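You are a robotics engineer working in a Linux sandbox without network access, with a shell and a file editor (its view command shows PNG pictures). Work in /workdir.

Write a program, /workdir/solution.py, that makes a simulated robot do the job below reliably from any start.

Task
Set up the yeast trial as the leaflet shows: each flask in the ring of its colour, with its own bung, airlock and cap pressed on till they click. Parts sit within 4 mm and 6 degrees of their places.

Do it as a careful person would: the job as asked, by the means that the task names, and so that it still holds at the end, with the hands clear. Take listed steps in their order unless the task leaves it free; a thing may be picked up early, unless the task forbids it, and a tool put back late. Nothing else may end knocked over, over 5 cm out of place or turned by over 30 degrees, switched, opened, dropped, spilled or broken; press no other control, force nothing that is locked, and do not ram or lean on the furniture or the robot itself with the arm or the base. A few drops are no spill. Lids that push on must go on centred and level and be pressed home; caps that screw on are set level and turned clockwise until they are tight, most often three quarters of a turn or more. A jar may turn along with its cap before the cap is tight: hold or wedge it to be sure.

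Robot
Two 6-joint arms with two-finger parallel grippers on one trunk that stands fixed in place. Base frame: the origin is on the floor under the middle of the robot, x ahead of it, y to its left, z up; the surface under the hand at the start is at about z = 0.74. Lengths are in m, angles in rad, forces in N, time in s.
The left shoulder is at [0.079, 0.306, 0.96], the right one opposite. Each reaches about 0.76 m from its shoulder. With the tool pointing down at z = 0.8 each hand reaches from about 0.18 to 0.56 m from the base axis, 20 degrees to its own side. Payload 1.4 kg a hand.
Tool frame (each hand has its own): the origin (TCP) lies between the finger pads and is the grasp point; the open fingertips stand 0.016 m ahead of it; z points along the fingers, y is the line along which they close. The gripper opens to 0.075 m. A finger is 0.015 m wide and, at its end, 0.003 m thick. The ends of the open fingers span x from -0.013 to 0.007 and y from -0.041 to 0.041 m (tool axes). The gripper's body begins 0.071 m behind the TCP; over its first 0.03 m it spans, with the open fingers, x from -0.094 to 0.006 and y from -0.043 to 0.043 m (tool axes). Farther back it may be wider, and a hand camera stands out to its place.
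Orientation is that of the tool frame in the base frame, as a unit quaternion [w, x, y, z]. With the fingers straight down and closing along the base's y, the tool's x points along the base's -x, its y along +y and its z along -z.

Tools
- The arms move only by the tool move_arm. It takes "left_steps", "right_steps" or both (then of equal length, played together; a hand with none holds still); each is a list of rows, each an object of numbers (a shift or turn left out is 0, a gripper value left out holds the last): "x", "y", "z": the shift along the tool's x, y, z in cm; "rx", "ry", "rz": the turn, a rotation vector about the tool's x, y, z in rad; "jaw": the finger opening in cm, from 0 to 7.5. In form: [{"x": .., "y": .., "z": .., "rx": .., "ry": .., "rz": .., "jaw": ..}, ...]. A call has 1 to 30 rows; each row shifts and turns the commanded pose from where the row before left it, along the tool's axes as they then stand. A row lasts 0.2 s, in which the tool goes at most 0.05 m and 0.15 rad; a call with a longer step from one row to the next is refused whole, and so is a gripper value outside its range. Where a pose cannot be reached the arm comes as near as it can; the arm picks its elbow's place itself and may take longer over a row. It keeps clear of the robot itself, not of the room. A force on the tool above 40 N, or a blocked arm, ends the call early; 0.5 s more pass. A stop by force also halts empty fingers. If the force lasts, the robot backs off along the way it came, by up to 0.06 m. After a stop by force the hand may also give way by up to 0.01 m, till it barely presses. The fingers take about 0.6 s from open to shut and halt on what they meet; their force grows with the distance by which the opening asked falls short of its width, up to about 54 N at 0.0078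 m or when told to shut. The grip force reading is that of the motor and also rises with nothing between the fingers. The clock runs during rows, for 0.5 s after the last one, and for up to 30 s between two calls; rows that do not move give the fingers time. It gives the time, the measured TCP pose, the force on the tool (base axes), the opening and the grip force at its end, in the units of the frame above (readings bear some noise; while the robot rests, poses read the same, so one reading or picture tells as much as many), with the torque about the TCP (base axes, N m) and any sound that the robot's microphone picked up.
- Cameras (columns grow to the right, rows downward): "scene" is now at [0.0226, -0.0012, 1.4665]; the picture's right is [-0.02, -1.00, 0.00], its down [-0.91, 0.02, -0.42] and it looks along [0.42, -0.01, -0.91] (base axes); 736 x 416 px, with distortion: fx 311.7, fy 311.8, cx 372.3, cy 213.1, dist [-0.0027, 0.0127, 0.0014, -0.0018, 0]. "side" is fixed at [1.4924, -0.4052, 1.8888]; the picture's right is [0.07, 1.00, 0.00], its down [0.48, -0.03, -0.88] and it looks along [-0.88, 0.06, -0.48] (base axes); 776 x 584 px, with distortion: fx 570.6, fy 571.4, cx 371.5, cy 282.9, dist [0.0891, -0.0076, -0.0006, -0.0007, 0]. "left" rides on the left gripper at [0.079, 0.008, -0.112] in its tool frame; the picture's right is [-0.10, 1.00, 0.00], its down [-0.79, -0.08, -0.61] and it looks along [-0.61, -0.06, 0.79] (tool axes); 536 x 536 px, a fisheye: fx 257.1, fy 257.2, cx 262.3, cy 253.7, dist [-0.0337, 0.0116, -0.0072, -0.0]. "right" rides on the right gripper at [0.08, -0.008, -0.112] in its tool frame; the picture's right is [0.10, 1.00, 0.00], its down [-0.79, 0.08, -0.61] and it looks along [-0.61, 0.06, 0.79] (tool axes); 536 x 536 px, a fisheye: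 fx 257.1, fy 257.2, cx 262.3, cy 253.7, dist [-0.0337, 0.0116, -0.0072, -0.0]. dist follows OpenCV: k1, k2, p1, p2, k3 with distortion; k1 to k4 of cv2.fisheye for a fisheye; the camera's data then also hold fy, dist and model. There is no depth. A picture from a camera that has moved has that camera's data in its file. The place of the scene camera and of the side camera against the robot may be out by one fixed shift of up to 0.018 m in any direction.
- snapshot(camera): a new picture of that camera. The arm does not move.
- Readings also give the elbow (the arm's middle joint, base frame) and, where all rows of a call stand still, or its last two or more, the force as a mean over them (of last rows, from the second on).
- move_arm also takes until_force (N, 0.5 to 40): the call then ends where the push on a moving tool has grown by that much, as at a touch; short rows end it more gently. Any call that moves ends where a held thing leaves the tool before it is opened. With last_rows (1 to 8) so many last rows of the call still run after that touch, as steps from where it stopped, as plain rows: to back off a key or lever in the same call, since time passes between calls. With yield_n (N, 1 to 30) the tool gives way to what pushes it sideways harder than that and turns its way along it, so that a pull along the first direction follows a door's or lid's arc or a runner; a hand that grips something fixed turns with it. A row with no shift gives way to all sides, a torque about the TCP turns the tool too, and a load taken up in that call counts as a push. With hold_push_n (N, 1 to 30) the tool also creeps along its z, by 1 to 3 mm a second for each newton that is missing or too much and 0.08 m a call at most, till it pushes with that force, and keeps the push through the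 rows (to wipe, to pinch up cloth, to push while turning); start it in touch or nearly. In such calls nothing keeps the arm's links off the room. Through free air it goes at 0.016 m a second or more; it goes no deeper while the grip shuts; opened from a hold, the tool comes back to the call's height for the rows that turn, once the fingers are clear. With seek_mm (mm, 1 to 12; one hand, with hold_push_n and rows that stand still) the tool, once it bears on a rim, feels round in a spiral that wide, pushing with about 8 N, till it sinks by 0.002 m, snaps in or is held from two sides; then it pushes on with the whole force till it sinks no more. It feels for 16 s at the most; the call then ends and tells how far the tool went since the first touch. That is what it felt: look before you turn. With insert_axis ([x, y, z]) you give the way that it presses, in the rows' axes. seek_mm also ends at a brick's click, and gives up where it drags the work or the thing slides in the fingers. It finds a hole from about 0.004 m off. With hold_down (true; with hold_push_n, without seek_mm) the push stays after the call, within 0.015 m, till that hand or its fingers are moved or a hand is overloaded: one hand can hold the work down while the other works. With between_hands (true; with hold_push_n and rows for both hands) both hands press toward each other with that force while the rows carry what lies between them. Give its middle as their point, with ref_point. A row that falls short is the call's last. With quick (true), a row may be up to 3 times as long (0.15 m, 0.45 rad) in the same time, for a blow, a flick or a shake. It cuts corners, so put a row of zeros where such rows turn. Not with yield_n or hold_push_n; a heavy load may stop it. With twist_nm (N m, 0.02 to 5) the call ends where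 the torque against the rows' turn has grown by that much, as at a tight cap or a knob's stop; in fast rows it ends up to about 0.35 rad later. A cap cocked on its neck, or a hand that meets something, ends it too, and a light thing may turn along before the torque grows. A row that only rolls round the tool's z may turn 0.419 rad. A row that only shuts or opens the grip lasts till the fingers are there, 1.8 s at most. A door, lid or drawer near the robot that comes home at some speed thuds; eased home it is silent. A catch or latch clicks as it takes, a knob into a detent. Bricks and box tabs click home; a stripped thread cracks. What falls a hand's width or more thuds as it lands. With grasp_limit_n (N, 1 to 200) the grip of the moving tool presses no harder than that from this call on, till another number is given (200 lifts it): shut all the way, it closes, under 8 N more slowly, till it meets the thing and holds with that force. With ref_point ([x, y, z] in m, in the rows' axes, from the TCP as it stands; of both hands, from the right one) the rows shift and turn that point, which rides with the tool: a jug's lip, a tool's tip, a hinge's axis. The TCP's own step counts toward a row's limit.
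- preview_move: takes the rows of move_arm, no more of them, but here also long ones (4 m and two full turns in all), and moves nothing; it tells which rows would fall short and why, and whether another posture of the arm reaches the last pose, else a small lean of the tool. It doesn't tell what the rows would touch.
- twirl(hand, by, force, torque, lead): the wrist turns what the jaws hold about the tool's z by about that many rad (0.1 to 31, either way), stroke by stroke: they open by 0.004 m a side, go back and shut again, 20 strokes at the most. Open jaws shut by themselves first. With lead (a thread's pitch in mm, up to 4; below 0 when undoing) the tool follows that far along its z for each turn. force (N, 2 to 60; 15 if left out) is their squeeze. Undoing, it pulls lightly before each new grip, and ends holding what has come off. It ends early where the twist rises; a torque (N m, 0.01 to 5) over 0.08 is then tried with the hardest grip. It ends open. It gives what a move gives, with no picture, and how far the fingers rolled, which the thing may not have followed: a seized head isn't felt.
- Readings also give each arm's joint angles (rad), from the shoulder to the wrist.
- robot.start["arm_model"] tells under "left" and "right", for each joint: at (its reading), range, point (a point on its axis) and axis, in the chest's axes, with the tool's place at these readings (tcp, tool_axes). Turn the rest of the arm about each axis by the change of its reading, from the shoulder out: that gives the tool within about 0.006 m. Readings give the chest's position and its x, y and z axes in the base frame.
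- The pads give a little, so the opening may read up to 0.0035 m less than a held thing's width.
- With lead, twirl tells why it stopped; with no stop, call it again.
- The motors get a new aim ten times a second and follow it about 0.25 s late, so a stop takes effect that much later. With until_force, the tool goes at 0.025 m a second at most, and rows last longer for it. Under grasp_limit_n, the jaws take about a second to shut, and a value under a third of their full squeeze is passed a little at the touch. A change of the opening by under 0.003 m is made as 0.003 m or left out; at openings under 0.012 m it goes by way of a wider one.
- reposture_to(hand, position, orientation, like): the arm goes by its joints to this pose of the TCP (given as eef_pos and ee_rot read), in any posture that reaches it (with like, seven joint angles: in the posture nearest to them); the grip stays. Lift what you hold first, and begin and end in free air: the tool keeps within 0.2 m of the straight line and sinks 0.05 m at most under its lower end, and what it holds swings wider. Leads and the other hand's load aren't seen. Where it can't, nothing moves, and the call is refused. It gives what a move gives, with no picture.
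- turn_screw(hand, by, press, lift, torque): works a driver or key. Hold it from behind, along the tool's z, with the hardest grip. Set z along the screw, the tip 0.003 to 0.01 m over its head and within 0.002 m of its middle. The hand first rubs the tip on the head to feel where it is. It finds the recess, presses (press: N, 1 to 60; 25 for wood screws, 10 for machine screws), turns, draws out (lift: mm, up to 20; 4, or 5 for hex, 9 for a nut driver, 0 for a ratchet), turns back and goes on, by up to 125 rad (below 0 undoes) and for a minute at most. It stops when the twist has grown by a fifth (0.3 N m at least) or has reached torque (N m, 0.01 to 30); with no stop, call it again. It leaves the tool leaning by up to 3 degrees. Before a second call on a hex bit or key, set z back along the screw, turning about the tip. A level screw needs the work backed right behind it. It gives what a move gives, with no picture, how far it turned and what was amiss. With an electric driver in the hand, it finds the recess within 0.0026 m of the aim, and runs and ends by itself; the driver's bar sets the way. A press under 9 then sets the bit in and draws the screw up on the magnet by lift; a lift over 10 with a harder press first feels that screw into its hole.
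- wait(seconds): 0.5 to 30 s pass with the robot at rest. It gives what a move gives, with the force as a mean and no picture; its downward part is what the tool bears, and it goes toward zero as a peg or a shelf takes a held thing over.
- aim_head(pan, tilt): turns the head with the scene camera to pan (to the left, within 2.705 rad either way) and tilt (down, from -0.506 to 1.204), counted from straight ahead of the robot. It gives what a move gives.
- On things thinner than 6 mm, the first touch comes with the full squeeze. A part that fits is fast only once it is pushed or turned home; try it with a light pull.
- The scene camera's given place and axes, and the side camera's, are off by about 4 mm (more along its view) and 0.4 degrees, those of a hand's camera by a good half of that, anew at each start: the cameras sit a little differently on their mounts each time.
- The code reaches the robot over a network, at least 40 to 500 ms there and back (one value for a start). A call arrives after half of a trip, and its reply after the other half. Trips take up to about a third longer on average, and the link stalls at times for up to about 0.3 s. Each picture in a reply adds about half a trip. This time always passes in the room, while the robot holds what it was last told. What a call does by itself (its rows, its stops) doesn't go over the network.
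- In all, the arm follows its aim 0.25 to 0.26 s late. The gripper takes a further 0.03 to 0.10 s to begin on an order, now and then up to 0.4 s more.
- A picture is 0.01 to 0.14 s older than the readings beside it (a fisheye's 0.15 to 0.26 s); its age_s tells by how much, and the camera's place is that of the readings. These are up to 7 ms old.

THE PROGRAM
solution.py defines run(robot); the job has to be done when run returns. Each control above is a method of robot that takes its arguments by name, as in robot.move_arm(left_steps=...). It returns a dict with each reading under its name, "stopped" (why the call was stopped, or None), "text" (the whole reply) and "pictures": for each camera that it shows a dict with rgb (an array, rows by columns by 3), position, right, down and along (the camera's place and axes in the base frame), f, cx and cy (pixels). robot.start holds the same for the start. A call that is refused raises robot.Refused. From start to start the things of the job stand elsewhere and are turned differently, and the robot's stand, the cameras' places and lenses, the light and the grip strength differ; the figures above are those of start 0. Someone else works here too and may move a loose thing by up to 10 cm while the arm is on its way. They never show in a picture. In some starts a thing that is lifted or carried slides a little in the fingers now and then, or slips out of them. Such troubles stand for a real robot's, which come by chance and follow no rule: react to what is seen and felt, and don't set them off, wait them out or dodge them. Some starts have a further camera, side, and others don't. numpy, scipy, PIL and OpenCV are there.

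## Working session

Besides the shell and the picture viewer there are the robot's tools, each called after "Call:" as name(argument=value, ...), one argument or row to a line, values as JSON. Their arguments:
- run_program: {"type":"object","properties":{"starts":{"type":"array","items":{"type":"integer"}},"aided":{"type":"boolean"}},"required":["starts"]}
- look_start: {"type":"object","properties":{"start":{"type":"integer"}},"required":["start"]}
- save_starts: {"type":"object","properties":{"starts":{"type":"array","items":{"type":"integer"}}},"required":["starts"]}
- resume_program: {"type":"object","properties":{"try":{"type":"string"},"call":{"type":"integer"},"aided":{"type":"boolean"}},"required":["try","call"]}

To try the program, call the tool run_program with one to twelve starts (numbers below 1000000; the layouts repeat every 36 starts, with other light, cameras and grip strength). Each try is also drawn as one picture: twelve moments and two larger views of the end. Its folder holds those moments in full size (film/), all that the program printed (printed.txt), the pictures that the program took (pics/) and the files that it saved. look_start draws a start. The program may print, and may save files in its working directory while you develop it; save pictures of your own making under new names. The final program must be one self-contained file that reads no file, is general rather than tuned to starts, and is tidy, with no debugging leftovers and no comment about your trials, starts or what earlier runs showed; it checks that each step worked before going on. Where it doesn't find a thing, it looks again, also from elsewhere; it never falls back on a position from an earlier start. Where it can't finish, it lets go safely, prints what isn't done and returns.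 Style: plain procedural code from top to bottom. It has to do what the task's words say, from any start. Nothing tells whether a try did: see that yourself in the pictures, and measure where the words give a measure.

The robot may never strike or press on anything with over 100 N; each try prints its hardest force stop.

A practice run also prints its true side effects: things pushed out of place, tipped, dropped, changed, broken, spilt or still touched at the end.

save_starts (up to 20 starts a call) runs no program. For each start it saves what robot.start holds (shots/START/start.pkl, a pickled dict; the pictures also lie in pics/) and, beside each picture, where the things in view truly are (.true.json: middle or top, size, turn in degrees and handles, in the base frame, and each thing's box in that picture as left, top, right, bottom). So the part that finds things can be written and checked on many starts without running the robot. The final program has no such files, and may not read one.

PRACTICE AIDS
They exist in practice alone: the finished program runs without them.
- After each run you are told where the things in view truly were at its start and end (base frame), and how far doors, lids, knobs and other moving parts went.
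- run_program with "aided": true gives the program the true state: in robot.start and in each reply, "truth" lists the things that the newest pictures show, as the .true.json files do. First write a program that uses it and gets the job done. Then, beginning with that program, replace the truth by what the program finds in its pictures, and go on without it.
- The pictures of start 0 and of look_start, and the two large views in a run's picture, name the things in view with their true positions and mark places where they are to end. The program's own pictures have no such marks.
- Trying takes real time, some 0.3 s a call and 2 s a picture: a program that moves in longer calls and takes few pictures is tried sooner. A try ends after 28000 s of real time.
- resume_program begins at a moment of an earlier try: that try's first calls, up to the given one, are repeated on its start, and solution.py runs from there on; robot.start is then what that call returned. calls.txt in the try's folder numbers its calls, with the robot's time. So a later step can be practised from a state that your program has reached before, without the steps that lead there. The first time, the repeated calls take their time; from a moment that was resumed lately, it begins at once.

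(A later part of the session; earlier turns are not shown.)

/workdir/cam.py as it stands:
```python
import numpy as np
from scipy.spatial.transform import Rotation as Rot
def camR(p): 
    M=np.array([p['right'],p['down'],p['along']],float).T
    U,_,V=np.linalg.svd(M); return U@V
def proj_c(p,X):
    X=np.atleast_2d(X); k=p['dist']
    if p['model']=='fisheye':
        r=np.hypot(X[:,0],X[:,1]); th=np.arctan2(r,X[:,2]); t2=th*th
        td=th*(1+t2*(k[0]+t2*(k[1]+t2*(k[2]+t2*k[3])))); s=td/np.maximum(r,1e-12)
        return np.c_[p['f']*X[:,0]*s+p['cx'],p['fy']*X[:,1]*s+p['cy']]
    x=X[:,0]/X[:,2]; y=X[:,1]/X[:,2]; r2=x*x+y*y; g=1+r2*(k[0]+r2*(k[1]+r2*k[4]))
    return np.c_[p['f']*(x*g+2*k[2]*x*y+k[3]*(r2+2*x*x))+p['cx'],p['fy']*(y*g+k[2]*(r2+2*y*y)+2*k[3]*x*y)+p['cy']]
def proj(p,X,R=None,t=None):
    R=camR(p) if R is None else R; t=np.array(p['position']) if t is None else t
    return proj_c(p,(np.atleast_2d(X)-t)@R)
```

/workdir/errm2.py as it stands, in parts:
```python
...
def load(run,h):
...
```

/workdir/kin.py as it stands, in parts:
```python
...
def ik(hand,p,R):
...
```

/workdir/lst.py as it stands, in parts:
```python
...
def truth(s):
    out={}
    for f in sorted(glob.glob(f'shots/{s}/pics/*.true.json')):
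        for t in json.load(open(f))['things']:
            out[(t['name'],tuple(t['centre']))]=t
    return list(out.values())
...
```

```bash
cd /workdir; cat src/c_filter.py src/d_pic.py
```

```text
# ---------------------------------------------------------------- the filter

def new_world(robot):
    count = 2 * len(ARM_SIGMA) + 6 * len(PROFILE) * len(COLOURS)
    w = dict(robot=robot, x=np.zeros(count), cov=np.zeros((count, count)), things={}, read={}, lash={}, q={},
             gap={}, seen_at={}, mount={}, boards=[], sockets=[], blocks=[], rng=np.random.default_rng(0))
    for n, (kind, colour) in enumerate(itertools.product(PROFILE, COLOURS)):
        w["things"][kind, colour] = dict(kind=kind, colour=colour, slot=2 * len(ARM_SIGMA) + 6 * n,
                                         known=False, hand=None, placed=False)
    take_reading(w, robot.start)
    for hand in HANDS:
        picture = robot.start["pictures"][hand]
        p, axes = chain(hand, w["q"][hand])[:2]
        camera = Rotation.from_matrix(np.c_[picture["right"], picture["down"], picture["along"]]).as_matrix()
        w["mount"][hand] = (picture["position"] - p) @ axes, axes.T @ camera
        reset_block(w, ARM_SLOT[hand], np.diag(ARM_SIGMA ** 2))
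    return w


def reset_block(w, slot, cov):
    block = slice(slot, slot + len(cov))
    w["cov"][block] = 0
    w["cov"][:, block] = 0
    w["cov"][block, block] = cov


def spread(axis, shift, tilt):
    """Covariance of a part's middle and axis."""
    cov = np.zeros((6, 6))
    cov[:3, :3] = np.diag(np.ones(3) * shift) ** 2
    cov[3:, 3:] = tilt ** 2 * (np.eye(3) - np.outer(axis, axis))
    return cov


def set_thing(w, thing, p, axis, shift, tilt):
    """Starts a part's estimate anew; that of a held part is in the tool frame."""
    w["x"][thing["slot"]:thing["slot"] + 6] = np.r_[p, axis]
    reset_block(w, thing["slot"], spread(axis, shift, tilt))
    thing["known"] = True


def loosen(w, thing, shift, tilt):
    block = slice(thing["slot"], thing["slot"] + 6)
    w["cov"][block, block] += spread(stored_pose(w, thing)[1], shift, tilt)


def stored_pose(w, thing):
    x = w["x"][thing["slot"]:thing["slot"] + 6]
    return x[:3].copy(), unit(x[3:])


def pose_of(w, thing, q=None):
    """Middle and axis of a part in the base frame."""
    p, axis = stored_pose(w, thing)
    if not thing["hand"]:
        return p, axis
    tool, axes = true_chain(w, thing["hand"], (q or w["q"])[thing["hand"]])[:2]
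    return tool + axes @ p, axes @ axis


def known_things(w):
    return [thing for thing in w["things"].values() if thing["known"]]


def arm_twist(w, hand, q):
    """How the hand turns and shifts (about the origin) with the filter's state."""
    p, axes, points, hinges = true_chain(w, hand, q)
    joints = np.r_[hinges.T, np.cross(points, hinges).T]
    zero = np.zeros((3, 3))
    block = np.c_[joints, joints, np.r_[zero, np.eye(3)], np.r_[zero, axes], np.r_[axes, skew(p) @ axes]]
    twist = np.zeros((6, len(w["x"])))
    twist[:, ARM_SLOT[hand]:ARM_SLOT[hand] + len(ARM_SIGMA)] = block
    return twist


def pose_twist(p, axis):
    """How a part turns and shifts (about the origin) with its middle and axis."""
    return np.block([[np.zeros((3, 3)), skew(axis)], [np.eye(3), skew(p) @ skew(axis)]])


def relative_twist(w, view, thing):
    """How a part moves against a view's camera with the filter's state."""
    twist = -arm_twist(w, view["hand"], view["q"][view["hand"]])
    own = pose_twist(*pose_of(w, thing, view["q"]))
    if thing["hand"]:
        q = view["q"][thing["hand"]]
        twist += arm_twist(w, thing["hand"], q)
        own = own @ np.kron(np.eye(2), true_chain(w, thing["hand"], q)[1])
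    twist[:, thing["slot"]:thing["slot"] + 6] = own
    return twist


def renew_play(w, q):
    """The joints' play changes as far as the arms have moved since the last picture."""
    for hand in HANDS:
        moved = np.abs(q[hand] - w["seen_at"].get(hand, q[hand]))
        keep = np.exp(-(moved + 0.3 * moved.max()) / 0.15)
        block = slice(ARM_SLOT[hand] + 6, ARM_SLOT[hand] + 12)
        w["x"][block] *= keep
        w["cov"][block] *= keep[:, None]
        w["cov"][:, block] *= keep
        w["cov"][block, block] += np.diag((1 - keep ** 2) * ARM_SIGMA[6:12] ** 2)
        w["seen_at"][hand] = q[hand]


def posterior(cov, information):
    merged = np.linalg.solve(np.eye(len(cov)) + cov @ information, cov)
    return (merged + merged.T) / 2


def edge_terms(edges, shift, reach):
    """Normal equations of one outline, robustly weighted, with a common bias of its edges left free."""
    rows = np.c_[edges["rows"], np.ones(len(edges["rows"]))][edges["found"]]
    offsets = edges["offset"][edges["found"]]
    miss = offsets - rows[:, :6] @ shift
    weight = min(1.0, 16 / len(rows)) / 0.4 ** 2 / (1 + (miss / (0.3 * reach)) ** 2)
    h, b = (rows.T * weight) @ rows, (rows.T * weight) @ offsets
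    gain = h[:6, 6] / (h[6, 6] + 1 / 0.25 ** 2)
    return h[:6, :6] - np.outer(gain, h[6, :6]), b[:6] - gain * b[6]


def agreement(edges):
    """Share of an outline's visible points that lie on an edge of its colour."""
    return np.mean(edges["found"] & (np.abs(edges["offset"]) < 1.2))


def observe(w, view):
    """Updates the filter from one picture; returns (visible points, agreement) by part."""
    renew_play(w, view["q"])
    prior = w["x"].copy()
    set_camera(w, view)
    reaches = {}
    for thing in known_things(w):
        line = pose_of(w, thing, view["q"])[0] - view["eye"]
        distance = np.linalg.norm(line)
        if distance < (0.6 if thing["kind"] == "ring" else 0.48) and line @ view["axes"][:, 2] > 0.35 * distance:
            twist = relative_twist(w, view, thing)
            ends = view["eye"] + line + np.outer([-0.03, 0.03], pose_of(w, thing, view["q"])[1])
            doubt = max(np.trace(m @ w["cov"] @ m.T) for m in [skew(line / distance) @ np.c_[-skew(end), np.eye(3)] @ twist for end in ends])
            reaches[thing["kind"], thing["colour"]] = np.clip(2.5 * np.sqrt(doubt) * view["picture"]["f"] / distance, 2, 14)
    fits, information = {}, np.zeros_like(w["cov"])
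    rounds = 3 + int(np.log(max(reaches.values(), default=2) / 2) / np.log(1.6))
    for n in range(rounds):
        scene = scene_of(w, view)
        terms = []
        for key, first in reaches.items():
            reach = max(2, round(first / 1.6 ** n))
            edges = find_edges(view, scene[key], scene.values(), reach)
            fits[key] = (len(edges["offset"]), agreement(edges)) if edges else (0, 0.0)
            if edges and edges["found"].sum() >= 6 and (fits[key][1] if n == rounds - 1 else edges["found"].mean()) > 0.35:
                terms.append((edges, relative_twist(w, view, w["things"][key]), reach))
        step = np.zeros_like(prior)
        for _ in range(3):
            information, pull = np.zeros_like(w["cov"]), np.zeros_like(prior)
            for edges, twist, reach in terms:
                h, b = edge_terms(edges, twist @ step, reach)
                information += twist.T @ h @ twist
                pull += twist.T @ b
            step = prior - w["x"] + posterior(w["cov"], information) @ (pull + information @ (w["x"] - prior))
        w["x"] += step
        set_camera(w, view)
    w["cov"] = posterior(w["cov"], information)
    return fits


# ---------------------------------------------------------------- pictures

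def project(picture, points):
    """Pixels of points given in the fisheye camera's axes."""
    radius = np.hypot(points[..., 0], points[..., 1])
    angle = np.arctan2(radius, points[..., 2])
    scale = angle * np.polyval(np.r_[picture["dist"][3::-1], 1], angle ** 2) / np.maximum(radius, 1e-12)
    return points[..., :2] * scale[..., None] * [picture["f"], picture["fy"]] + [picture["cx"], picture["cy"]]


def pixels_of(view, points):
    return project(view["picture"], (points - view["eye"]) @ view["axes"])


def pixel_slopes(view, points):
    """Change of the pixels with the points."""
    here = pixels_of(view, points)
    return np.stack([pixels_of(view, points + step) - here for step in np.eye(3) * 1e-5], -1) / 1e-5


def sample(image, pixels, mode=cv2.INTER_LINEAR):
    pixels = pixels.astype(np.float32)
    if pixels.ndim == 2:
        return sample(image, pixels[None], mode)[0]
    return cv2.remap(image, pixels[..., 0], pixels[..., 1], mode)


def tints(rgb):
    """For each colour, how much each pixel looks like it (0 to 1)."""
    level = np.log(cv2.GaussianBlur(rgb.astype(np.float32), (0, 0), 0.6) + 8)
    a, b = level[..., 0] - level[..., 1], level[..., 1] - level[..., 2]
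    lead = dict(red=a - np.maximum(b, 0) - 0.35, yellow=np.minimum(b - 1.3 * a - 0.28, b - 0.4), blue=-a - b - 0.25)
    return {colour: 0.5 + 0.5 * np.tanh(value / 0.12) for colour, value in lead.items()}


def take_view(w, hand):
    picture = w["robot"].snapshot(camera=hand)["pictures"][hand]
    view = dict(hand=hand, picture=picture, tint=tints(picture["rgb"]), q=dict(w["q"]), gap=dict(w["gap"]))
    set_camera(w, view)
    view["robot"] = robot_depth(w, view)
    return view


def set_camera(w, view):
    p, axes = true_chain(w, view["hand"], view["q"][view["hand"]])[:2]
    position, camera = w["mount"][view["hand"]]
    view["eye"], view["axes"] = p + axes @ position, axes @ camera


def scene_of(w, view):
    """Kind, colour, middle and frame of every known part when the view was taken."""
    scene = {}
    for thing in known_things(w):
        p, axis = pose_of(w, thing, view["q"])
        scene[thing["kind"], thing["colour"]] = (thing["kind"], thing["colour"], p, frame_of(axis))
    return scene


def hand_planes(gap):
    """The fingers and the body of a gripper as sets of half spaces n.p <= d in the tool frame."""
    fingers = [[(1, 0, 0, 7.5), (0, 0, 1, 17), (0, 0, -1, 72), (-1, 0, 0.95, 27), (0, -side, 0, 0.7 - gap / 2 / MM),
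                (0, side, 0.27, gap / 2 / MM + 8.5)] for side in (1, -1)]
    body = [(1, 0, 0, 8), (-1, 0, 0, 96), (0, 1, 0, 56), (0, -1, 0, 56), (0, 0, 1, -61), (0, 0, -1, 115)]
    return np.array(fingers + [body]) * [1, 1, 1, MM]


def robot_depth(w, view):
    """Distance at which the robot itself blocks each pixel; zero outside the lens's circle."""
    picture = view["picture"]
    height, width = picture["rgb"].shape[:2]
    x, y = np.meshgrid((np.arange(0.5, width, 2) - picture["cx"]) / picture["f"],
                       (np.arange(0.5, height, 2) - picture["cy"]) / picture["fy"])
    radius = angle = np.hypot(x, y) + 1e-9
    for _ in range(3):
        angle = radius / np.polyval(np.r_[picture["dist"][3::-1], 1], angle ** 2)
    rays = np.stack([x * np.sin(angle) / radius, y * np.sin(angle) / radius, np.cos(angle)], -1) @ view["axes"].T
    rays = rays.reshape(-1, 3).T.astype(np.float32)
    depth = np.where(radius.ravel() < 0.98, 9.0, 0.0).astype(np.float32)
    for hand in HANDS:
        p, axes = true_chain(w, hand, view["q"][hand])[:2]
        for planes in hand_planes(view["gap"][hand]):
            normals = (planes[:, :3] @ axes.T).astype(np.float32)
            slope = normals @ rays + np.float32(1e-9)
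            crossing = (planes[:, 3] - normals @ (view["eye"] - p)).astype(np.float32)[:, None] / slope
            enter, leave = np.where(slope < 0, crossing, 0).max(0), np.where(slope > 0, crossing, 9).min(0)
            depth = np.where(enter < leave, np.minimum(depth, enter), depth)
    far = OTHER[view["hand"]]
    centres, radii, _ = robot_balls(w, far, view["q"][far][None], view["gap"][far])
    for centre, size in zip(centres[0, HAND_BALLS:] - view["eye"], radii[HAND_BALLS:]):
        along = centre.astype(np.float32) @ rays
        depth = np.where((along > 0) & (centre @ centre - along ** 2 < size ** 2), np.minimum(depth, along - size), depth)
    depth = cv2.resize(depth.reshape(x.shape).astype(np.float32), (width, height), interpolation=cv2.INTER_NEAREST)
    return cv2.erode(depth, np.ones((5, 5)))


def outline(profile, eye, spacing):
    """Points on the border of a turned part's visible surface, with tangents and outward directions."""
    away, facing = np.hypot(eye[0], eye[1]), np.arctan2(eye[1], eye[0])
    lengths = np.linalg.norm(np.diff(profile, axis=0), axis=1)
    slopes = np.diff(profile, axis=0) / lengths[:, None]
    normals = slopes[:, ::-1] * [1, -1]
    rows = [np.zeros((0, 8))]
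    for i, (r, z) in enumerate(profile):
        count = int(np.clip(2 * np.pi * r / spacing, 8, 90)) if r else 0
        angles = (np.arange(count) + 0.5) * 2 * np.pi / max(count, 1)
        below, above = [normals[j, 0] * (away * np.cos(angles) - r) + normals[j, 1] * (eye[2] - z) > 0
                        if 0 <= j < len(normals) else np.zeros(count, bool) for j in (i - 1, i)]
        for j, chosen, sign in ((i - 1, below & ~above, 1), (i, above & ~below, -1)):
            if chosen.any():
                rows.append(np.c_[angles[chosen], np.tile([r, z, 0, 1, 0, *(sign * slopes[j])], (chosen.sum(), 1))])
    for start, end, length, slope, normal in zip(profile, profile[1:], lengths, slopes, normals):
        count = int(min(length / spacing, 24))
        lead = normal[0] * start[0] - normal[1] * (eye[2] - start[1])
        if count and normal[0] > 0.1 and abs(lead) < normal[0] * away:
            points = start + np.outer((np.arange(count) + 0.5) / count, end - start)
            for angle in np.array([1, -1]) * np.arccos(lead / (normal[0] * away)):
                rows.append(np.c_[np.full(count, angle), points, np.tile([slope[0], 0, slope[1], *normal], (count, 1))])
    angle, r, z, radial, around, axial, out_r, out_z = np.vstack(rows).T
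    c, s = np.cos(angle + facing), np.sin(angle + facing)
    return (np.c_[r * c, r * s, z], np.c_[radial * c - around * s, radial * s + around * c, axial],
            np.c_[out_r * c, out_r * s, out_z])


def ray_hits(item, eye, rays):
    """Distance along each ray at which it is inside a part; infinite where it misses."""
    kind, _, p, frame = item
    profile, eye, rays = SOLID[kind], (eye - p) @ frame, rays @ frame
    rising = np.diff(profile[:, 1]) > 0
    low, high = profile[:-1][rising], profile[1:][rising]
    taper = (high[:, 0] - low[:, 0]) / (high[:, 1] - low[:, 1])
    climb = rays[:, 2:] + 1e-12
    t0, t1 = (low[:, 1] - eye[2]) / climb, (high[:, 1] - eye[2]) / climb
    near, far = np.maximum(np.minimum(t0, t1), 0), np.maximum(t0, t1)
    start = low[:, 0] + taper * (eye[2] - low[:, 1])
    level = (rays[:, :2] ** 2).sum(1, keepdims=True)
    drift = rays[:, :2] @ eye[:2, None]
    best = np.clip((start * taper * climb - drift) / np.maximum(level - (taper * climb) ** 2, 1e-9), near, far)
    t = np.stack([near, best, far])
    square = (level * t + 2 * drift) * t + eye[:2] @ eye[:2]
    inside = (square < (start + taper * climb * t) ** 2).any(0) & (square.max(0) > profile[-1, 0] ** 2) & (far > near)
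    return np.where(inside, best, np.inf).min(1)


def find_edges(view, item, scene, reach):
    """For the visible points of a part's outline, the offsets (pixels) of the nearest edges of its colour."""
    kind, colour, p, frame = item
    eye, focal = view["eye"], view["picture"]["f"]
    points, tangents, outward = [v @ frame.T for v in outline(PROFILE[kind], (eye - p) @ frame, 2.5 * np.linalg.norm(eye - p) / focal)]
    points = points + p
    distance = np.linalg.norm(points - eye, axis=1)
    rays = unit(points - eye)
    normals = unit(np.cross(rays, tangents))
    normals *= np.sign((normals * outward).sum(1))[:, None]
    beside = rays + normals * 1.5 / focal
    pixels = pixels_of(view, points)
    if not len(points):
        return None
    visible = sample(view["robot"], pixels, cv2.INTER_NEAREST) > distance + 0.004
    if kind != "flask":
        visible &= np.isinf(ray_hits(item, eye, beside))
    for other in scene:
        if other[:2] != item[:2] and np.linalg.norm(np.cross(rays, other[2] - eye), axis=1).min() < 0.072:
            hit = ray_hits(other, eye, beside)
            visible &= np.isinf(hit) if other[1] == colour and other[0] != "flask" else hit > distance
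    if visible.sum() < 6:
        return None
    points, pixels, normals, rays = points[visible], pixels[visible], normals[visible], rays[visible]
    slopes = pixel_slopes(view, points)
    across = unit(np.einsum("nij,nj->ni", slopes, np.cross(normals, rays))[:, ::-1] * [1, -1])
    gradient = np.einsum("ni,nij->nj", across, slopes)
    sign = np.sign((gradient * normals).sum(1))[:, None]
    offset, found = search_edges(view, colour, pixels, across * sign, reach)
    return dict(rows=np.c_[np.cross(points, gradient), gradient] * sign, offset=offset, found=found, pixels=pixels)


def search_edges(view, colour, pixels, across, reach):
    """Looks along each normal for where the colour ends, then for the steepest change there."""
    steps = np.arange(-2 * reach - 8, 2 * reach + 9) / 2
    line = pixels[:, None] + steps[:, None] * across[:, None]
    total = np.cumsum(sample(view["tint"][colour], line), 1)
    inner = np.arange(8, len(steps) - 8)
    drop = (total[:, inner - 1] - total[:, inner - 6] - total[:, inner + 5] + total[:, inner]) / 5
    rows = np.arange(len(pixels))[:, None]
    best = np.argmax(drop * np.exp(-0.5 * (steps[inner] / reach) ** 2), 1)[:, None]
    window = sample(view["picture"]["rgb"], line, cv2.INTER_CUBIC)[rows, inner[best] + np.arange(-7, 8)].astype(float)
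    contrast = window[:, 10:13].mean(1) - window[:, 2:5].mean(1)
    change = np.einsum("nkc,nc->nk", window[:, 2:] - window[:, :-2], unit(contrast))
    peak = np.argmax(change[:, 3:-3], 1)[:, None] + 3
    weight = np.maximum(change[rows, peak + np.arange(-3, 4)] - 0.4 * change[rows, peak], 0)
    fine = peak[:, 0] - 6 + weight @ np.arange(-3, 4) / (weight.sum(1) + 1e-6)
    return steps[inner[best[:, 0]]] + fine / 2, (drop[rows, best][:, 0] > 0.35) & (np.linalg.norm(contrast, axis=1) > 12)


def calibrate_mount(w, hand, views):
    """Corrects the camera's place on the hand by where it sees the open fingertips."""
    lines = [((6, 3.2, 10), (6, 8.7, -10), (0, 1, 0)), ((-12, 1.1, 13), (-25, 1.1, 0), (0, -1, 0)),
             ((3, 0.3, 16), (-8, 0.3, 16), (0, -1, 0)), ((6, 1.0, 14.8), (6, 1.6, 14.8), (0, 0, 1))]
    position, camera = w["mount"][hand]
    local = dict(picture=views[0]["picture"], eye=position, axes=camera)
    steps = np.arange(-11, 11.1, 0.5)
    rows, offsets = [], []
    for side, (start, end, outward) in itertools.product((1, -1), lines):
        points = (np.linspace(start, end, 8) * MM + [0, views[0]["gap"][hand] / 2, 0]) * [1, side, 1]
        pixels, slope = pixels_of(local, points), pixel_slopes(local, points[4:5])[0]
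        across = unit((pixels[-1] - pixels[0])[::-1] * [1, -1])
        across *= np.sign(across @ slope @ (np.array(outward) * [1, side, 1]))
        readings = []
        for view in views:
            level = sample(view["picture"]["rgb"][..., 0].astype(np.float32), pixels[:, None] + steps[:, None] * across)
            rise = np.gradient(level.mean(0))
            weight = np.maximum(rise - rise.max() / 2, 0) * (np.abs(steps - steps[np.argmax(rise)]) < 2.5)
            if rise.max() > 6:
                readings.append(weight @ steps / weight.sum())
        if readings:
            rows.append(across @ slope)
            offsets.append(np.median(readings))
    if len(rows) >= 6:
        rows = np.array(rows)
        shift = np.linalg.solve(rows.T @ rows + np.eye(3) * (0.6 / (2.5 * MM)) ** 2, rows.T @ offsets)
        w["mount"][hand] = position - shift, camera
```

```bash
cd /workdir; cat dev.py solution.py lst.py sheet.py ba0.py; ls runs runs/005_start18; cat runs/005_start18/calls.txt | head -20
```

```text
import sys,pickle,time
import numpy as np
from kin import *
np.set_printoptions(precision=4,suppress=True,linewidth=200)
class D:
    def __init__(s,robot):
        s.robot=robot; s.r=robot.start; s.log=[]; s.shots=[]
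        s.cmd={h:s.pose(h) for h in SIDE}
    def pose(s,h): return np.array(s.r[h+'_eef_pos']),qmat(s.r[h+'_ee_rot'])
    def rows(s,h,poses,jaw=None):
        p0,R0=s.cmd[h]; out=[]
        for p,R in poses:
            d=R0.T@(p-p0)*100; w=Rot.from_matrix(R0.T@R).as_rotvec()
            row=dict(zip(('x','y','z','rx','ry','rz'),map(float,np.r_[d,w])))
            if jaw is not None: row['jaw']=jaw*100
            out.append(row); p0,R0=p,R
        s.cmd[h]=(p0,R0); return out
    def send(s,h,rows,**kw):
        for i in range(0,len(rows),30):
            s.r=s.robot.move_arm(**{h+'_steps':rows[i:i+30]},**kw)
            s.log.append((h,s.cmd[h],{k:v for k,v in s.r.items() if k!='pictures'}))
            ex=[l for l in s.r['text'].split('\n') if not l.startswith(('time','left_','right_','chest','head','left joints','right joints'))]
            if s.r['stopped'] or ex: print('  !',s.r['stopped'],ex)
            if s.r['stopped']: break
        return s.r
    def line(s,h,p,R=None,step=.03,jaw=None,hold=0,**kw):
        p0,R0=s.cmd[h]; R=R0 if R is None else R; p=np.array(p,float)
        w=Rot.from_matrix(R0.T@R).as_rotvec(); n=int(max(1,np.ceil(np.linalg.norm(p-p0)/step),np.ceil(np.linalg.norm(w)/.12)))
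        P=[(p0+(p-p0)*t,R0@Rot.from_rotvec(w*t).as_matrix()) for t in np.arange(1,n+1)/n]
        return s.send(h,s.rows(h,P+[P[-1]]*hold,jaw),**kw)
    def jaw(s,h,o,**kw): return s.send(h,[{'jaw':o*100}],**kw)
    def err(s,h):
        p,R=s.pose(h); return (p-s.cmd[h][0])*1000,np.degrees(Rot.from_matrix(R@s.cmd[h][1].T).as_rotvec())
    def snap(s,c,tag=''):
        r=s.robot.snapshot(camera=c); p=r['pictures'][c]
        s.shots.append(dict(cam=c,tag=tag,pic=p,truth=r.get('truth'),r={k:v for k,v in s.r.items() if k!='pictures'},cmd=dict(s.cmd))); return p
    def save(s): pickle.dump((s.shots,s.log),open('data.pkl','wb'))
def az_to(h,p): return np.arctan2(p[1]-.3*SIDE[h],p[0]-.06)
def okq(q,m=.05): return q is not None and np.all(q>LO+m) and np.all(q<HI-m) and q[2]>.55
def jmove(d,h,p,R,hold=1,**kw):
    q0=ik(h,*d.cmd[h]); q1=ik(h,np.array(p),R)
    P=[fk(h,q0+(q1-q0)*t) for t in np.linspace(0,1,41)]
    n=max(sum(np.linalg.norm(a[0]-b[0]) for a,b in zip(P,P[1:]))/.035,sum(Rot.from_matrix(a[1].T@b[1]).magnitude() for a,b in zip(P,P[1:]))/.11)
    n=int(np.ceil(n))+1
    P=[fk(h,q0+(q1-q0)*t) for t in np.arange(1,n+1)/n]
    return d.send(h,d.rows(h,P+[P[-1]]*hold),**kw)
import sys; sys.path.insert(0,'/workdir')
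from dev import *
def run(robot):
    d=D(robot)
    def aim(h,tgt,c):
        tgt=np.array(tgt); c=np.array(c); v=tgt-c; az=np.arctan2(v[1],v[0]); el=np.arctan2(-v[2],np.hypot(*v[:2]))
        R=tool(az,np.pi/2-el-.66+.25); p=c-R@[.079,0,-.112]; q=ik(h,p,R); print(okq(q),end=' ')
        if okq(q): jmove(d,h,p,R); d.snap(h)
    jmove(d,'left',[.4,.35,1.02],tool(0,.8))
    jmove(d,'right',[.48,-.12,1.0],tool(0,np.radians(45)))
    for c in ([.42,.2,1.05],[.33,.2,1.05],[.48,.2,1.06]): aim('left',[.41,-.12,1.05],c)
    d.jaw('right',0); d.snap('left'); d.snap('right'); d.jaw('right',.032); d.snap('right'); d.jaw('right',.075)
    jmove(d,'right',[.40,-.15,.98],tool(np.radians(-80),np.radians(0)))
    for c in ([.40,.2,1.05],[.33,.2,1.1]): aim('left',[.40,-.12,1.05],c)
    jmove(d,'right',[.40,-.12,.98],tool(np.radians(100),np.radians(0)))
    for c in ([.40,.2,1.05],): aim('left',[.40,-.12,1.05],c)
    d.snap('scene'); d.snap('side')
    d.save()
import pickle, numpy as np, json, glob
def truth(s):
    out={}
    for f in sorted(glob.glob(f'shots/{s}/pics/*.true.json')):
        for t in json.load(open(f))['things']:
            out[(t['name'],tuple(t['centre']))]=t
    return list(out.values())
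if __name__=='__main__':
  for s in range(36):
    d=pickle.load(open(f'shots/{s}/start.pkl','rb'))
    p=d['pictures']
    print(s,'cams',{c:(p[c]['rgb'].shape[:2],round(p[c]['f'])) for c in p},'scene',np.round(p['scene']['position'],2), 'side',np.round(p['side']['position'],2) if 'side' in p else None,'L',np.round(d['left_eef_pos'],2),'R',np.round(d['right_eef_pos'],2),d.get('head pan, tilt'))
import pickle,sys,numpy as np,cv2
def sheet(ims,name,cols=3,size=None):
    ims=[cv2.resize(i,size,interpolation=cv2.INTER_AREA) if size else i for i in ims]
    while len(ims)%cols: ims.append(np.zeros_like(ims[0]))
    cv2.imwrite(name,np.vstack([np.hstack(ims[i:i+cols]) for i in range(0,len(ims),cols)]))
def lab(im,t,sc=.6): cv2.putText(im,t,(5,20),0,sc,(0,255,0),2); return im
if __name__=='__main__':
    sh,_=pickle.load(open(sys.argv[1]+'/data.pkl','rb')); idx=[int(a) for a in sys.argv[2].split(',')] if len(sys.argv)>2 else range(len(sh))
    sheet([lab(sh[i]['pic']['rgb'][:,:,::-1].copy(),f"{i} {sh[i]['tag']}") for i in idx],'view/s.png',3)
import pickle,sys,numpy as np,cv2
from vis0 import *
from cam import camR
from sheet import *
KIND={'trial flask':'band','bored bung':'bung','airlock':'airlock','dust cap':'cap'}
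def things_from(T):
    out=[]; cnt={}
    for t in T:
        if t['name'] in KIND:
            k=KIND[t['name']]; c=['red','yellow','blue'][cnt.get(k,0)]; cnt[k]=cnt.get(k,0)+1
            out.append(dict(kind=k,colour=c,p=np.array(t['centre']),a=np.array([0,0,1.]),tilt=t['tilt']))
        if t['name']=='flask carrier':
            y=np.radians(t['yaw'])
            for i,c in enumerate(['red','yellow','blue']):
                out.append(dict(kind='ring',colour=c,p=np.array(t['centre'])+(i-1)*.09*np.array([np.cos(y),np.sin(y),0]),a=np.array([0,0,1.]),tilt=0))
    return out
def alltruth(sh):
    T={}
    for s in sh:
        for t in s['truth']: T[(t['name'],tuple(t['centre']))]=t
    return max((s['truth'] for s in sh),key=lambda T:sum(t['name'] in KIND or t['name']=='flask carrier' for t in T))
def coarse(pic,mem,Rc,tc,things):
    P=[];C=[]
    for th in things:
        if th['kind']=='ring':
            for f in np.arange(12)*np.pi/6: P.append(th['p']+[.04*np.cos(f),.04*np.sin(f),.01]); C.append((th['colour'],.25))
        else: P.append(th['p']+[0,0,.04*(th['kind']=='band')]); C.append((th['colour'],1))
    P=np.array(P); g=np.radians(np.arange(-7,7.1,1)); W=np.array(np.meshgrid(g,g,g)).reshape(3,-1).T
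    Rs=Rot.from_rotvec(W).as_matrix()@Rc; piv=tc+Rc[:,2]*.08
    ts=piv+Rot.from_rotvec(W).apply(tc-piv)
    u=project(pic,np.einsum('wpi,wij->wpj',P[None]-ts[:,None],Rs)).astype(np.float32); sc=-(W**2).sum(1)*20
    for c in mem:
        b=cv2.GaussianBlur(mem[c],(0,0),3); w=np.array([x[1]*(x[0]==c) for x in C])
        sc=sc+cv2.remap(b,u[...,0],u[...,1],cv2.INTER_LINEAR)@w
    k=np.argmax(sc); return Rs[k],ts[k]
def pnp(pic,img,mem,Rc,tc,things,reaches=(8,6,4,3,2,2),use=lambda t:t['tilt']<2):
    t0=tc.copy()
    for reach in reaches:
        E=[(th,e) for th in things if use(th) for e in [edges(pic,img,mem,Rc,tc,th,things,reach)] if e]
        if not E: return Rc,tc,[],None
        J=np.vstack([-np.c_[np.cross(e['X']-tc,e['g']),e['g']][e['good']] for _,e in E]); r=np.concatenate([e['off'][e['good']] for _,e in E])
        x=np.zeros(6)
        for _ in range(5):
            w=1/(1+((r-J@x)/(reach*.3))**2); H=(J.T*w)@J+np.diag([10,10,10,1e3,1e3,1e3]); x=np.linalg.solve(H,(J.T*w)@r)
        Rc=Rot.from_rotvec(x[:3]).as_matrix()@Rc; tc=tc+x[3:]
    return Rc,tc,E,H
def draw(pic,E,k=2):
    im=cv2.resize(pic['rgb'][:,:,::-1],None,fx=k,fy=k,interpolation=cv2.INTER_CUBIC)
    for th,e in E:
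        for u,m,o,g in zip(e['u'],e['m'],e['off'],e['good']):
            cv2.circle(im,tuple(((u+.5)*k).astype(int)),1 if k>2 else 0,(0,255,0) if g and abs(o)<1 else (255,0,255),-1)
    return im
if __name__=='__main__':
  for run in sys.argv[1:]:
    sh,_=pickle.load(open(f'runs/{run}/data.pkl','rb')); things=things_from(alltruth(sh)); res=[]; ims=[]
    for i,s in enumerate(sh):
        pic=s['pic']; img=pic['rgb'].astype(np.float32); mem=member(pic['rgb']); R0=camR(pic); t0=np.array(pic['position'])
        Rc,tc=coarse(pic,mem,R0,t0,things); Rc,tc,E,H=pnp(pic,img,mem,Rc,tc,things)
        n=sum(len(e['u']) for _,e in E); ok=sum((e['good']&(abs(e['off'])<1)).sum() for _,e in E)
        if i%6==0: print(i,np.degrees(Rot.from_matrix(Rc@R0.T).as_rotvec()).round(1),((tc-t0)*1000).round(1),n,ok)
        res.append((Rc,tc,n,ok))
        if i%18==5: ims.append(draw(pic,E)[:560,100:1000])
    pickle.dump(res,open(f'runs/{run}/pnp.pkl','wb')); sheet(ims,'view/s.png',2)
runs:
003_start0
004_start18
005_start18
005_start22
005_start30
006_start22

runs/005_start18:
ba.pkl
calls.txt
data.pkl
film
film.png
pics
pnp.pkl
printed.txt
solution.py
1 2.5 s move_arm
2 4.5 s move_arm
3 5.0 s snapshot
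4 7.8 s move_arm
5 8.1 s snapshot
6 10.2 s move_arm
7 10.4 s snapshot
8 13.7 s move_arm
9 13.9 s snapshot
10 17.5 s move_arm
11 17.8 s snapshot
12 21.5 s move_arm
13 21.8 s snapshot
14 25.0 s move_arm
15 25.2 s snapshot
16 27.7 s move_arm
17 28.0 s snapshot
18 31.1 s move_arm
19 31.4 s snapshot
20 33.3 s move_arm
```

View /workdir/start0/pics/000_side.png

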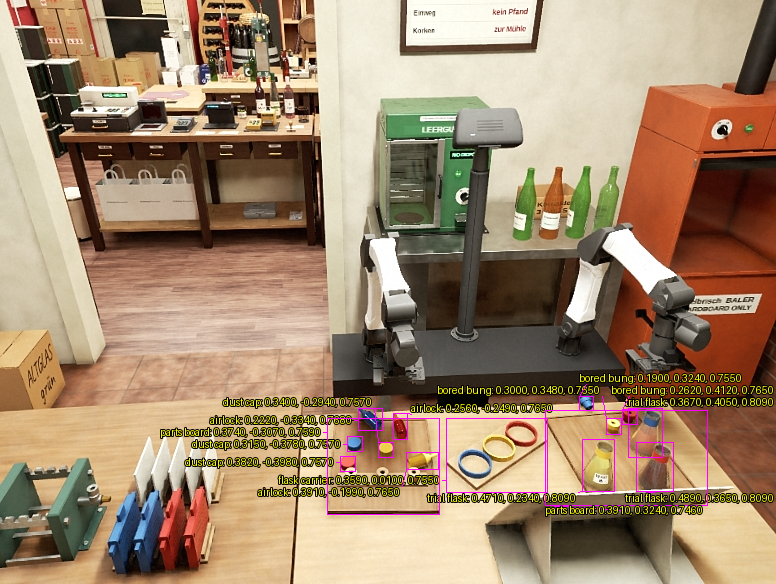

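View /workdir/start0/pics/000_scene.png

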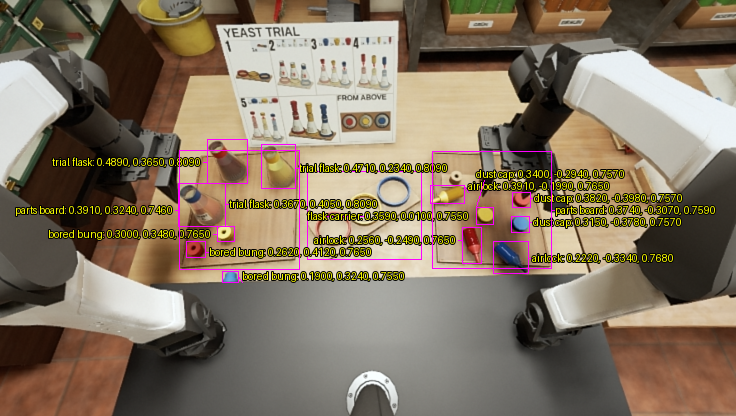

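```bash
cd /workdir; python -c "
import lst,json
for t in lst.truth(0): print(json.dumps(t))
" | cut -c1-400; python -c "
import pickle
d=pickle.load(open('shots/0/start.pkl','rb')); print(d.keys()); print(d['text'])"
```

```text
{"name": "flask carrier", "centre": [0.359, 0.01, 0.755], "size": [0.28, 0.11, 0.03], "yaw": -57.0, "tilt": 0, "foot_top_z": [0.74, 0.77], "box": [446, 418, 547, 492]}
{"name": "trial flask", "centre": [0.489, 0.365, 0.809], "size": [0.072, 0.072, 0.12], "yaw": 149.0, "tilt": 0, "foot_top_z": [0.749, 0.869], "box": [636, 442, 673, 491]}
{"name": "trial flask", "centre": [0.471, 0.234, 0.809], "size": [0.072, 0.072, 0.12], "yaw": 74.0, "tilt": 0, "foot_top_z": [0.749, 0.869], "box": [582, 439, 614, 491]}
{"name": "trial flask", "centre": [0.367, 0.405, 0.809], "size": [0.072, 0.072, 0.12], "yaw": -87.0, "tilt": 0, "foot_top_z": [0.749, 0.869], "box": [628, 408, 662, 457]}
{"name": "bored bung", "centre": [0.262, 0.412, 0.765], "size": [0.034, 0.032, 0.032], "yaw": -100.0, "tilt": 0, "foot_top_z": [0.749, 0.781], "box": [622, 409, 637, 424]}
{"name": "airlock", "centre": [0.256, -0.249, 0.765], "size": [0.032, 0.032, 0.086], "yaw": -73.0, "tilt": 90, "foot_top_z": [0.749, 0.781], "box": [393, 413, 407, 439]}
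{"name": "dust cap", "centre": [0.382, -0.398, 0.757], "size": [0.04, 0.04, 0.016], "yaw": -92.0, "tilt": 0, "foot_top_z": [0.749, 0.765], "box": [340, 456, 355, 471]}
{"name": "bored bung", "centre": [0.3, 0.348, 0.765], "size": [0.034, 0.032, 0.032], "yaw": 79.0, "tilt": 0, "foot_top_z": [0.749, 0.781], "box": [606, 418, 621, 434]}
{"name": "airlock", "centre": [0.391, -0.199, 0.765], "size": [0.032, 0.032, 0.086], "yaw": -78.0, "tilt": 90, "foot_top_z": [0.749, 0.781], "box": [406, 452, 438, 469]}
{"name": "dust cap", "centre": [0.34, -0.294, 0.757], "size": [0.04, 0.04, 0.016], "yaw": -112.0, "tilt": 0, "foot_top_z": [0.749, 0.765], "box": [378, 442, 393, 457]}
{"name": "bored bung", "centre": [0.19, 0.324, 0.755], "size": [0.034, 0.032, 0.032], "yaw": 138.0, "tilt": 75, "foot_top_z": [0.731, 0.78], "box": [579, 396, 593, 410]}
{"name": "airlock", "centre": [0.222, -0.334, 0.768], "size": [0.032, 0.032, 0.086], "yaw": 37.0, "tilt": 95, "foot_top_z": [0.749, 0.788], "box": [358, 408, 382, 430]}
{"name": "dust cap", "centre": [0.315, -0.378, 0.757], "size": [0.04, 0.04, 0.016], "yaw": -94.0, "tilt": 0, "foot_top_z": [0.749, 0.765], "box": [347, 436, 362, 451]}
{"name": "parts board", "centre": [0.374, -0.307, 0.759], "size": [0.27, 0.32, 0.039], "yaw": -94.0, "tilt": 0, "foot_top_z": [0.74, 0.779], "box": [327, 418, 439, 514]}
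{"name": "parts board", "centre": [0.391, 0.324, 0.746], "size": [0.27, 0.32, 0.013], "yaw": -87.0, "tilt": 0, "foot_top_z": [0.74, 0.753], "box": [545, 410, 707, 505]}
dict_keys(['stopped', 'text', 'time', 'left_eef_pos', 'left_ee_rot', 'left_wrist_force', 'left_torque', 'left_opening', 'left_finger_force', 'left_joint angles', 'left_elbow', 'right_eef_pos', 'right_ee_rot', 'right_wrist_force', 'right_torque', 'right_opening', 'right_finger_force', 'right_joint angles', 'right_elbow', 'chest position', 'chest axes', 'head pan, tilt', 'pictures', 'arm_model'])
time: 0.0
left_eef_pos: [0.3009, 0.398, 0.9595]
left_ee_rot: [0.0, -0.002, 1.0, 0.007]
left_wrist_force: [0.2, -0.3, -0.3]
left_torque: [0.02, 0.0, 0.01]
left_opening: 0.075
left_finger_force: 0.1
left_joint angles: [-0.325, 0.11, 0.0, 1.791, 1.236, 1.585, -0.321]
left_elbow: [0.107, 0.3159, 1.2222]
right_eef_pos: [0.297, -0.2596, 0.9604]
right_ee_rot: [0.001, 0.0, 1.0, 0.004]
right_wrist_force: [-0.5, 0.2, -0.1]
right_torque: [0.01, -0.03, 0.0]
right_opening: 0.075
right_finger_force: 0.1
right_joint angles: [0.138, 0.045, 0.0, 1.855, 1.237, 1.564, 0.138]
right_elbow: [0.0919, -0.296, 1.2239]
chest position: [0.0, -0.0, 0.9599]
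chest axes: [[1.0, 0.0, 0.0], [0.0, 1.0, 0.0], [0.0, 0.0, 1.0]]
head pan, tilt: [-0.017, 1.136]
```

```bash
cd /workdir; cat runs/005_start18/solution.py | head -50; python sheet.py runs/005_start22 0,3,7,40,44,50
```

```text
import sys; sys.path.insert(0,'/workdir')
from dev import *
def run(robot):
    d=D(robot); T=robot.start['truth']; rng=np.random.default_rng(1)
    K=np.array([t['centre'] for t in T if t['name']=='flask carrier'][0])
    for h in ('right','left'):
        s=SIDE[h]; o='left' if h=='right' else 'right'
        jmove(d,o,[.22,-.5*s,.98],tool(-.7*s,0))
        n=0
        while n<36:
            tgt=np.array([rng.uniform(.35,.6),s*rng.uniform(-.05,.35),.75])
            p=np.array([rng.uniform(.25,.62),s*rng.uniform(0,.45),rng.uniform(.92,.99) if h=='left' else rng.uniform(.86,.99)])
            pit=np.radians(rng.uniform(-15,50)); az=az_to(h,p)+rng.uniform(-1,1)
            R=tool(az,pit,rng.uniform(-.2,.2)); q=ik(h,p,R)
            if not okq(q,.1): continue
            c=p+R@[.079,0,-.112]; al=R@[-.61,0,.79]
            if c[0]<.24 or c[2]<.93 or np.dot(al,tgt-c)/np.linalg.norm(tgt-c)<.75: continue
            q0=ik(h,*d.cmd[h])
            if min(fk(h,q0+(q-q0)*t)[0][2] for t in np.linspace(0,1,10))<(.91 if h=='left' else .85): continue
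            jmove(d,h,p,R); print(h,n,q,d.err(h)); d.snap(h,f'{h}{n}'); n+=1
    d.save()
```

View /workdir/view/s.png

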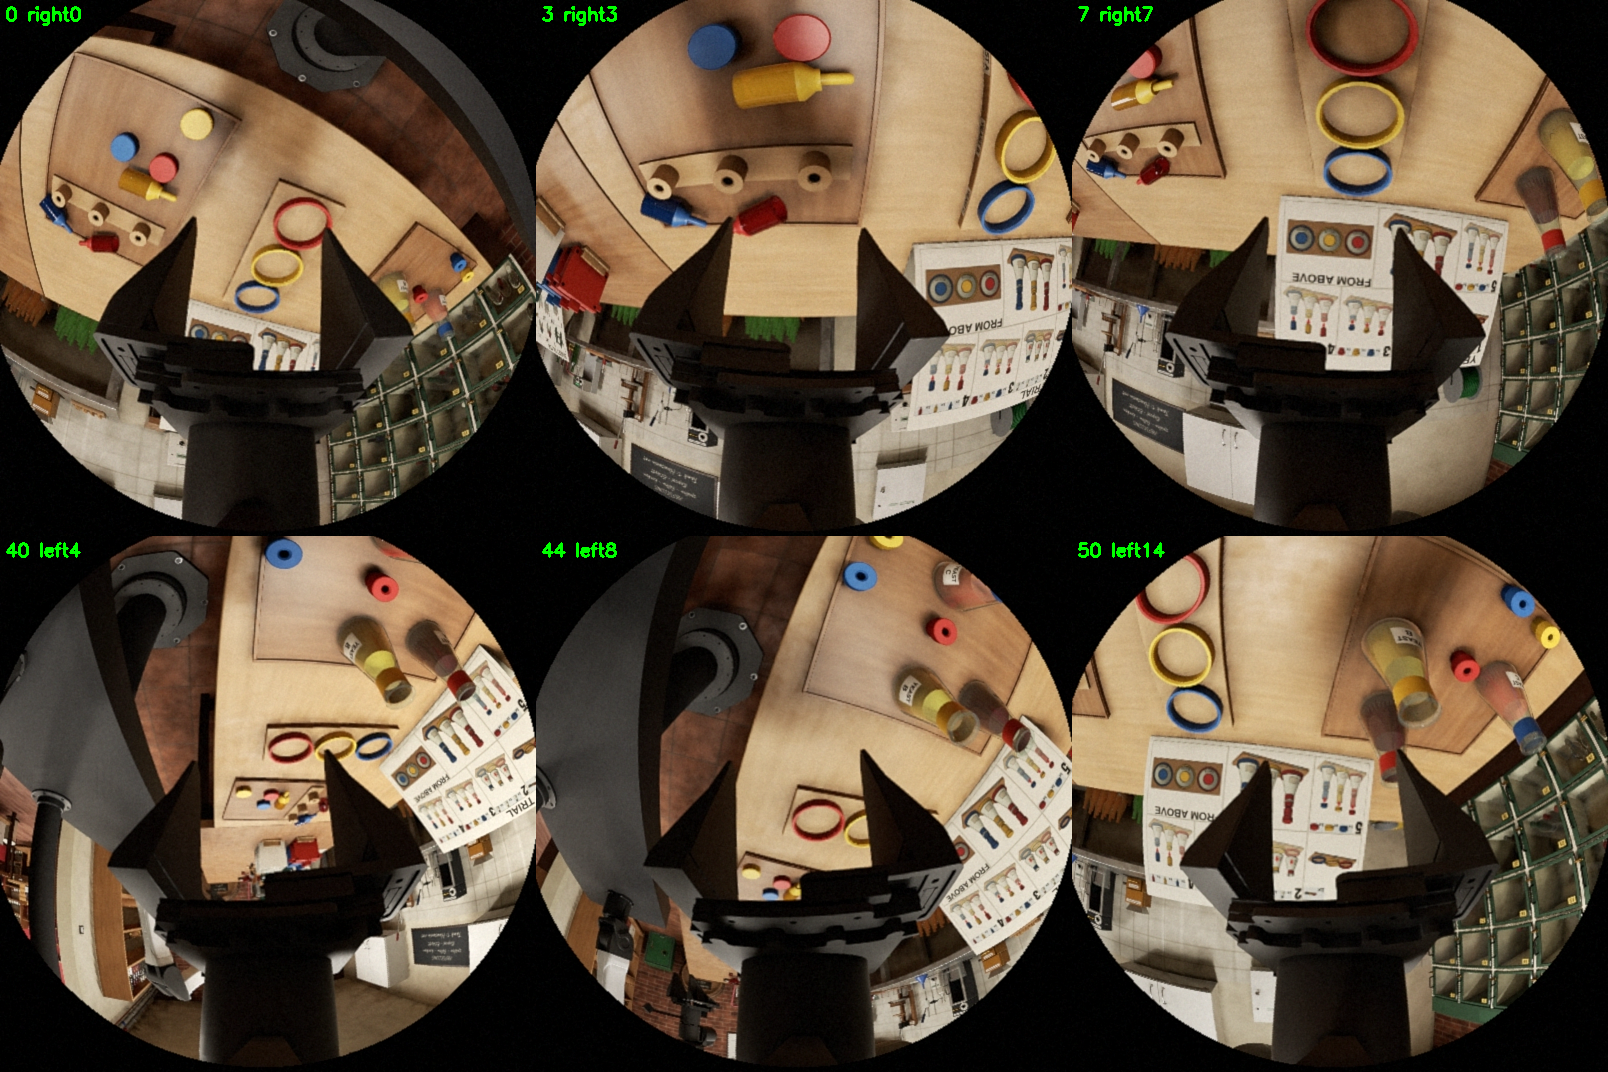

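```bash
cd /workdir; cat kin.py | head -60; python -c "
import pickle,numpy as np
from kin import *
np.set_printoptions(precision=2,suppress=True,linewidth=200)
for run in ('005_start18','005_start22'):
  sh,log=pickle.load(open(f'runs/{run}/data.pkl','rb'))
  for h in ('right','left'):
    L=[(ik(h,*c),np.array(r[h+'_joint angles'])[[0,1,3,4,5,6]],r) for hh,c,r in log if hh==h]
    qc=np.array([l[0] for l in L]); q=np.array([l[1] for l in L]); e=np.degrees(qc-q)[1:]; s=np.sign(np.diff(qc,axis=0)); big=abs(np.diff(qc,axis=0))>.03
    print(run,h)
    for nm,m in (('+',(s>0)&big),('-',(s<0)&big)): print(nm,np.array([np.median(e[m[:,j],j]) for j in range(6)]),np.array([np.std(e[m[:,j],j]) for j in range(6)]))
    print(np.array([l[2][h+'_wrist_force'] for l in L[:6]]).ravel())
"
```

```text
import numpy as np
from scipy.spatial.transform import Rotation as Rot
SIDE={'left':1.0,'right':-1.0}
LO=np.array([-2.58,-1.535,0.035,-1.535,0.035,-2.059]); HI=np.array([3.01,2.059,3.054,1.535,3.106,2.059])
def rx(a): c,s=np.cos(a),np.sin(a); return np.array([[1,0,0],[0,c,-s],[0,s,c]])
def ry(a): c,s=np.cos(a),np.sin(a); return np.array([[c,0,s],[0,1,0],[-s,0,c]])
def rz(a): c,s=np.cos(a),np.sin(a); return np.array([[c,-s,0],[s,c,0],[0,0,1]])
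T0=np.array([[0,0,1.],[0,1,0],[-1,0,0]])
def fk(hand,q,full=False):
    s=SIDE[hand]; R=rz(-s*q[0]); p=np.array([.06,.3*s,.96])+R@[.02,0,0]; pts=[p]
    R=R@ry(q[1]); p=p+R@[0,0,.264]; pts.append(p)
    R=R@ry(q[2]-np.pi/2); p=p+R@[.245,0,.06]; pts.append(p)
    R=R@ry(q[3]); p=p+R@[.074,0,0]; pts.append(p)
    R=R@rz(s*(q[4]-np.pi/2))@rx(-s*q[5])@T0
    p=p+R@[.044,0,.1663]
    return (p,R,pts) if full else (p,R)
def ik(hand,p,R):
    s=SIDE[hand]; W=p-R@[.044,0,.1663]-np.array([.06,.3*s,.96])
    phi=np.arctan2(W[1],W[0]); M=rz(-phi)@R@T0.T
    psi=np.arcsin(np.clip(M[1,0],-1,1)); th=np.arctan2(-M[2,0],M[0,0]); roll=np.arctan2(-M[1,2],M[1,1])
    if th<-np.pi/2: th+=2*np.pi
    u=np.hypot(W[0],W[1])-.02-.074*np.cos(th); w=W[2]+.074*np.sin(th)
    a,b=.264,np.hypot(.245,.06); d=np.hypot(u,w)
    c=(d*d-a*a-b*b)/(2*a*b)
    if abs(c)>1: return None
    e=np.arccos(c); q2=np.arctan2(u,w)-np.arctan2(b*np.sin(e),a+b*np.cos(e)); q4=e+np.arctan2(.06,.245)
    return np.array([-s*phi,q2,q4,th-(q2+q4-np.pi/2),np.pi/2+s*psi,-s*roll])
def qmat(q): return Rot.from_quat([q[1],q[2],q[3],q[0]]).as_matrix()
def tool(az,pitch,roll=0):
    "pitch 0: straight down, pi/2 level; az: heading of the fingers"
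    return rz(az)@ry(np.pi/2-pitch)@T0@rz(roll)
def q6(r,h): return np.array(r[h+'_joint angles'])[[0,1,3,4,5,6]]
if __name__=='__main__':
    import pickle
    np.set_printoptions(precision=4,suppress=True,linewidth=200)
    for s in (0,11,14):
        d=pickle.load(open(f'shots/{s}/start.pkl','rb'))
        for h in SIDE:
            q=q6(d,h); p,R=fk(h,q); print(p-d[h+'_eef_pos'],Rot.from_matrix(R@qmat(d[h+'_ee_rot']).T).as_rotvec(),ik(h,p,R)-q)
    for h in SIDE:
        q=np.array([.3,.4,1.5,.3,.7,-1.2]); print(ik(h,*fk(h,q))-q)
    # reach
    for z in (.765,.85,.90,.95):
        for pit in (0,15,30,45,60,75,90):
            ok=[]
            for r in np.arange(.1,.85,.005):
                q=ik('left',np.array([.06+r,.3,z]),tool(0,np.radians(pit)))
                if q is not None and np.all(q>LO+.03) and np.all(q<HI-.03) and q[2]>.5: ok.append(r)
            print(z,pit,round(min(ok),3),round(max(ok),3))
005_start18 right
+ [0.2  0.42 0.11 0.29 0.26 0.33] [0.15 0.21 0.27 0.21 0.19 0.2 ]
- [-0.05 -0.22 -0.46 -0.03 -0.25 -0.29] [0.16 0.21 0.2  0.2  0.14 0.17]
[-0.6  0.8  1.3  2.5  0.1  1.3  2.2 -0.6  2.3 -2.4 -0.2  0.5  6.9 -0.7  1.  -2.1  0.4 -0.3]
005_start18 left
+ [0.   0.27 0.29 0.24 0.19 0.11] [0.09 0.22 0.23 0.19 0.11 0.12]
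- [-0.27 -0.27 -0.34 -0.31 -0.33 -0.33] [0.15 0.21 0.31 0.22 0.13 0.16]
[ 0.  -1.2 -1.9 -0.3  0.4  0.5  1.9 -1.2  0.2 -3.5  0.7 -1.7  3.6 -0.3  0.7  1.9 -0.3  1. ]
005_start22 right
+ [0.12 0.32 0.31 0.2  0.27 0.19] [0.17 0.36 0.45 0.22 0.13 0.16]
- [-0.16 -0.33 -0.39 -0.06 -0.26 -0.18] [0.21 0.29 0.57 0.27 0.15 0.22]
[ -6.1  -3.5  -3.3   1.7   0.6   0.4   0.4  -0.6   1.4  -7.9  -2.5  -1.5   1.3   0.   -1.  -11.    2.3  -3.2]
005_start22 left
+ [-0.04  0.17  0.36  0.1   0.26  0.12] [0.17 0.23 0.33 0.27 0.1  0.17]
- [-0.2  -0.45 -0.02 -0.29 -0.29 -0.27] [0.17 0.3  0.34 0.2  0.14 0.21]
[-1.1 -0.9 -0.7 -1.1  1.  -0.4  3.6 -0.9  1.9 -3.1  0.  -1.4  1.8 -0.6  0.3  0.3 -0.3  0.8]
```

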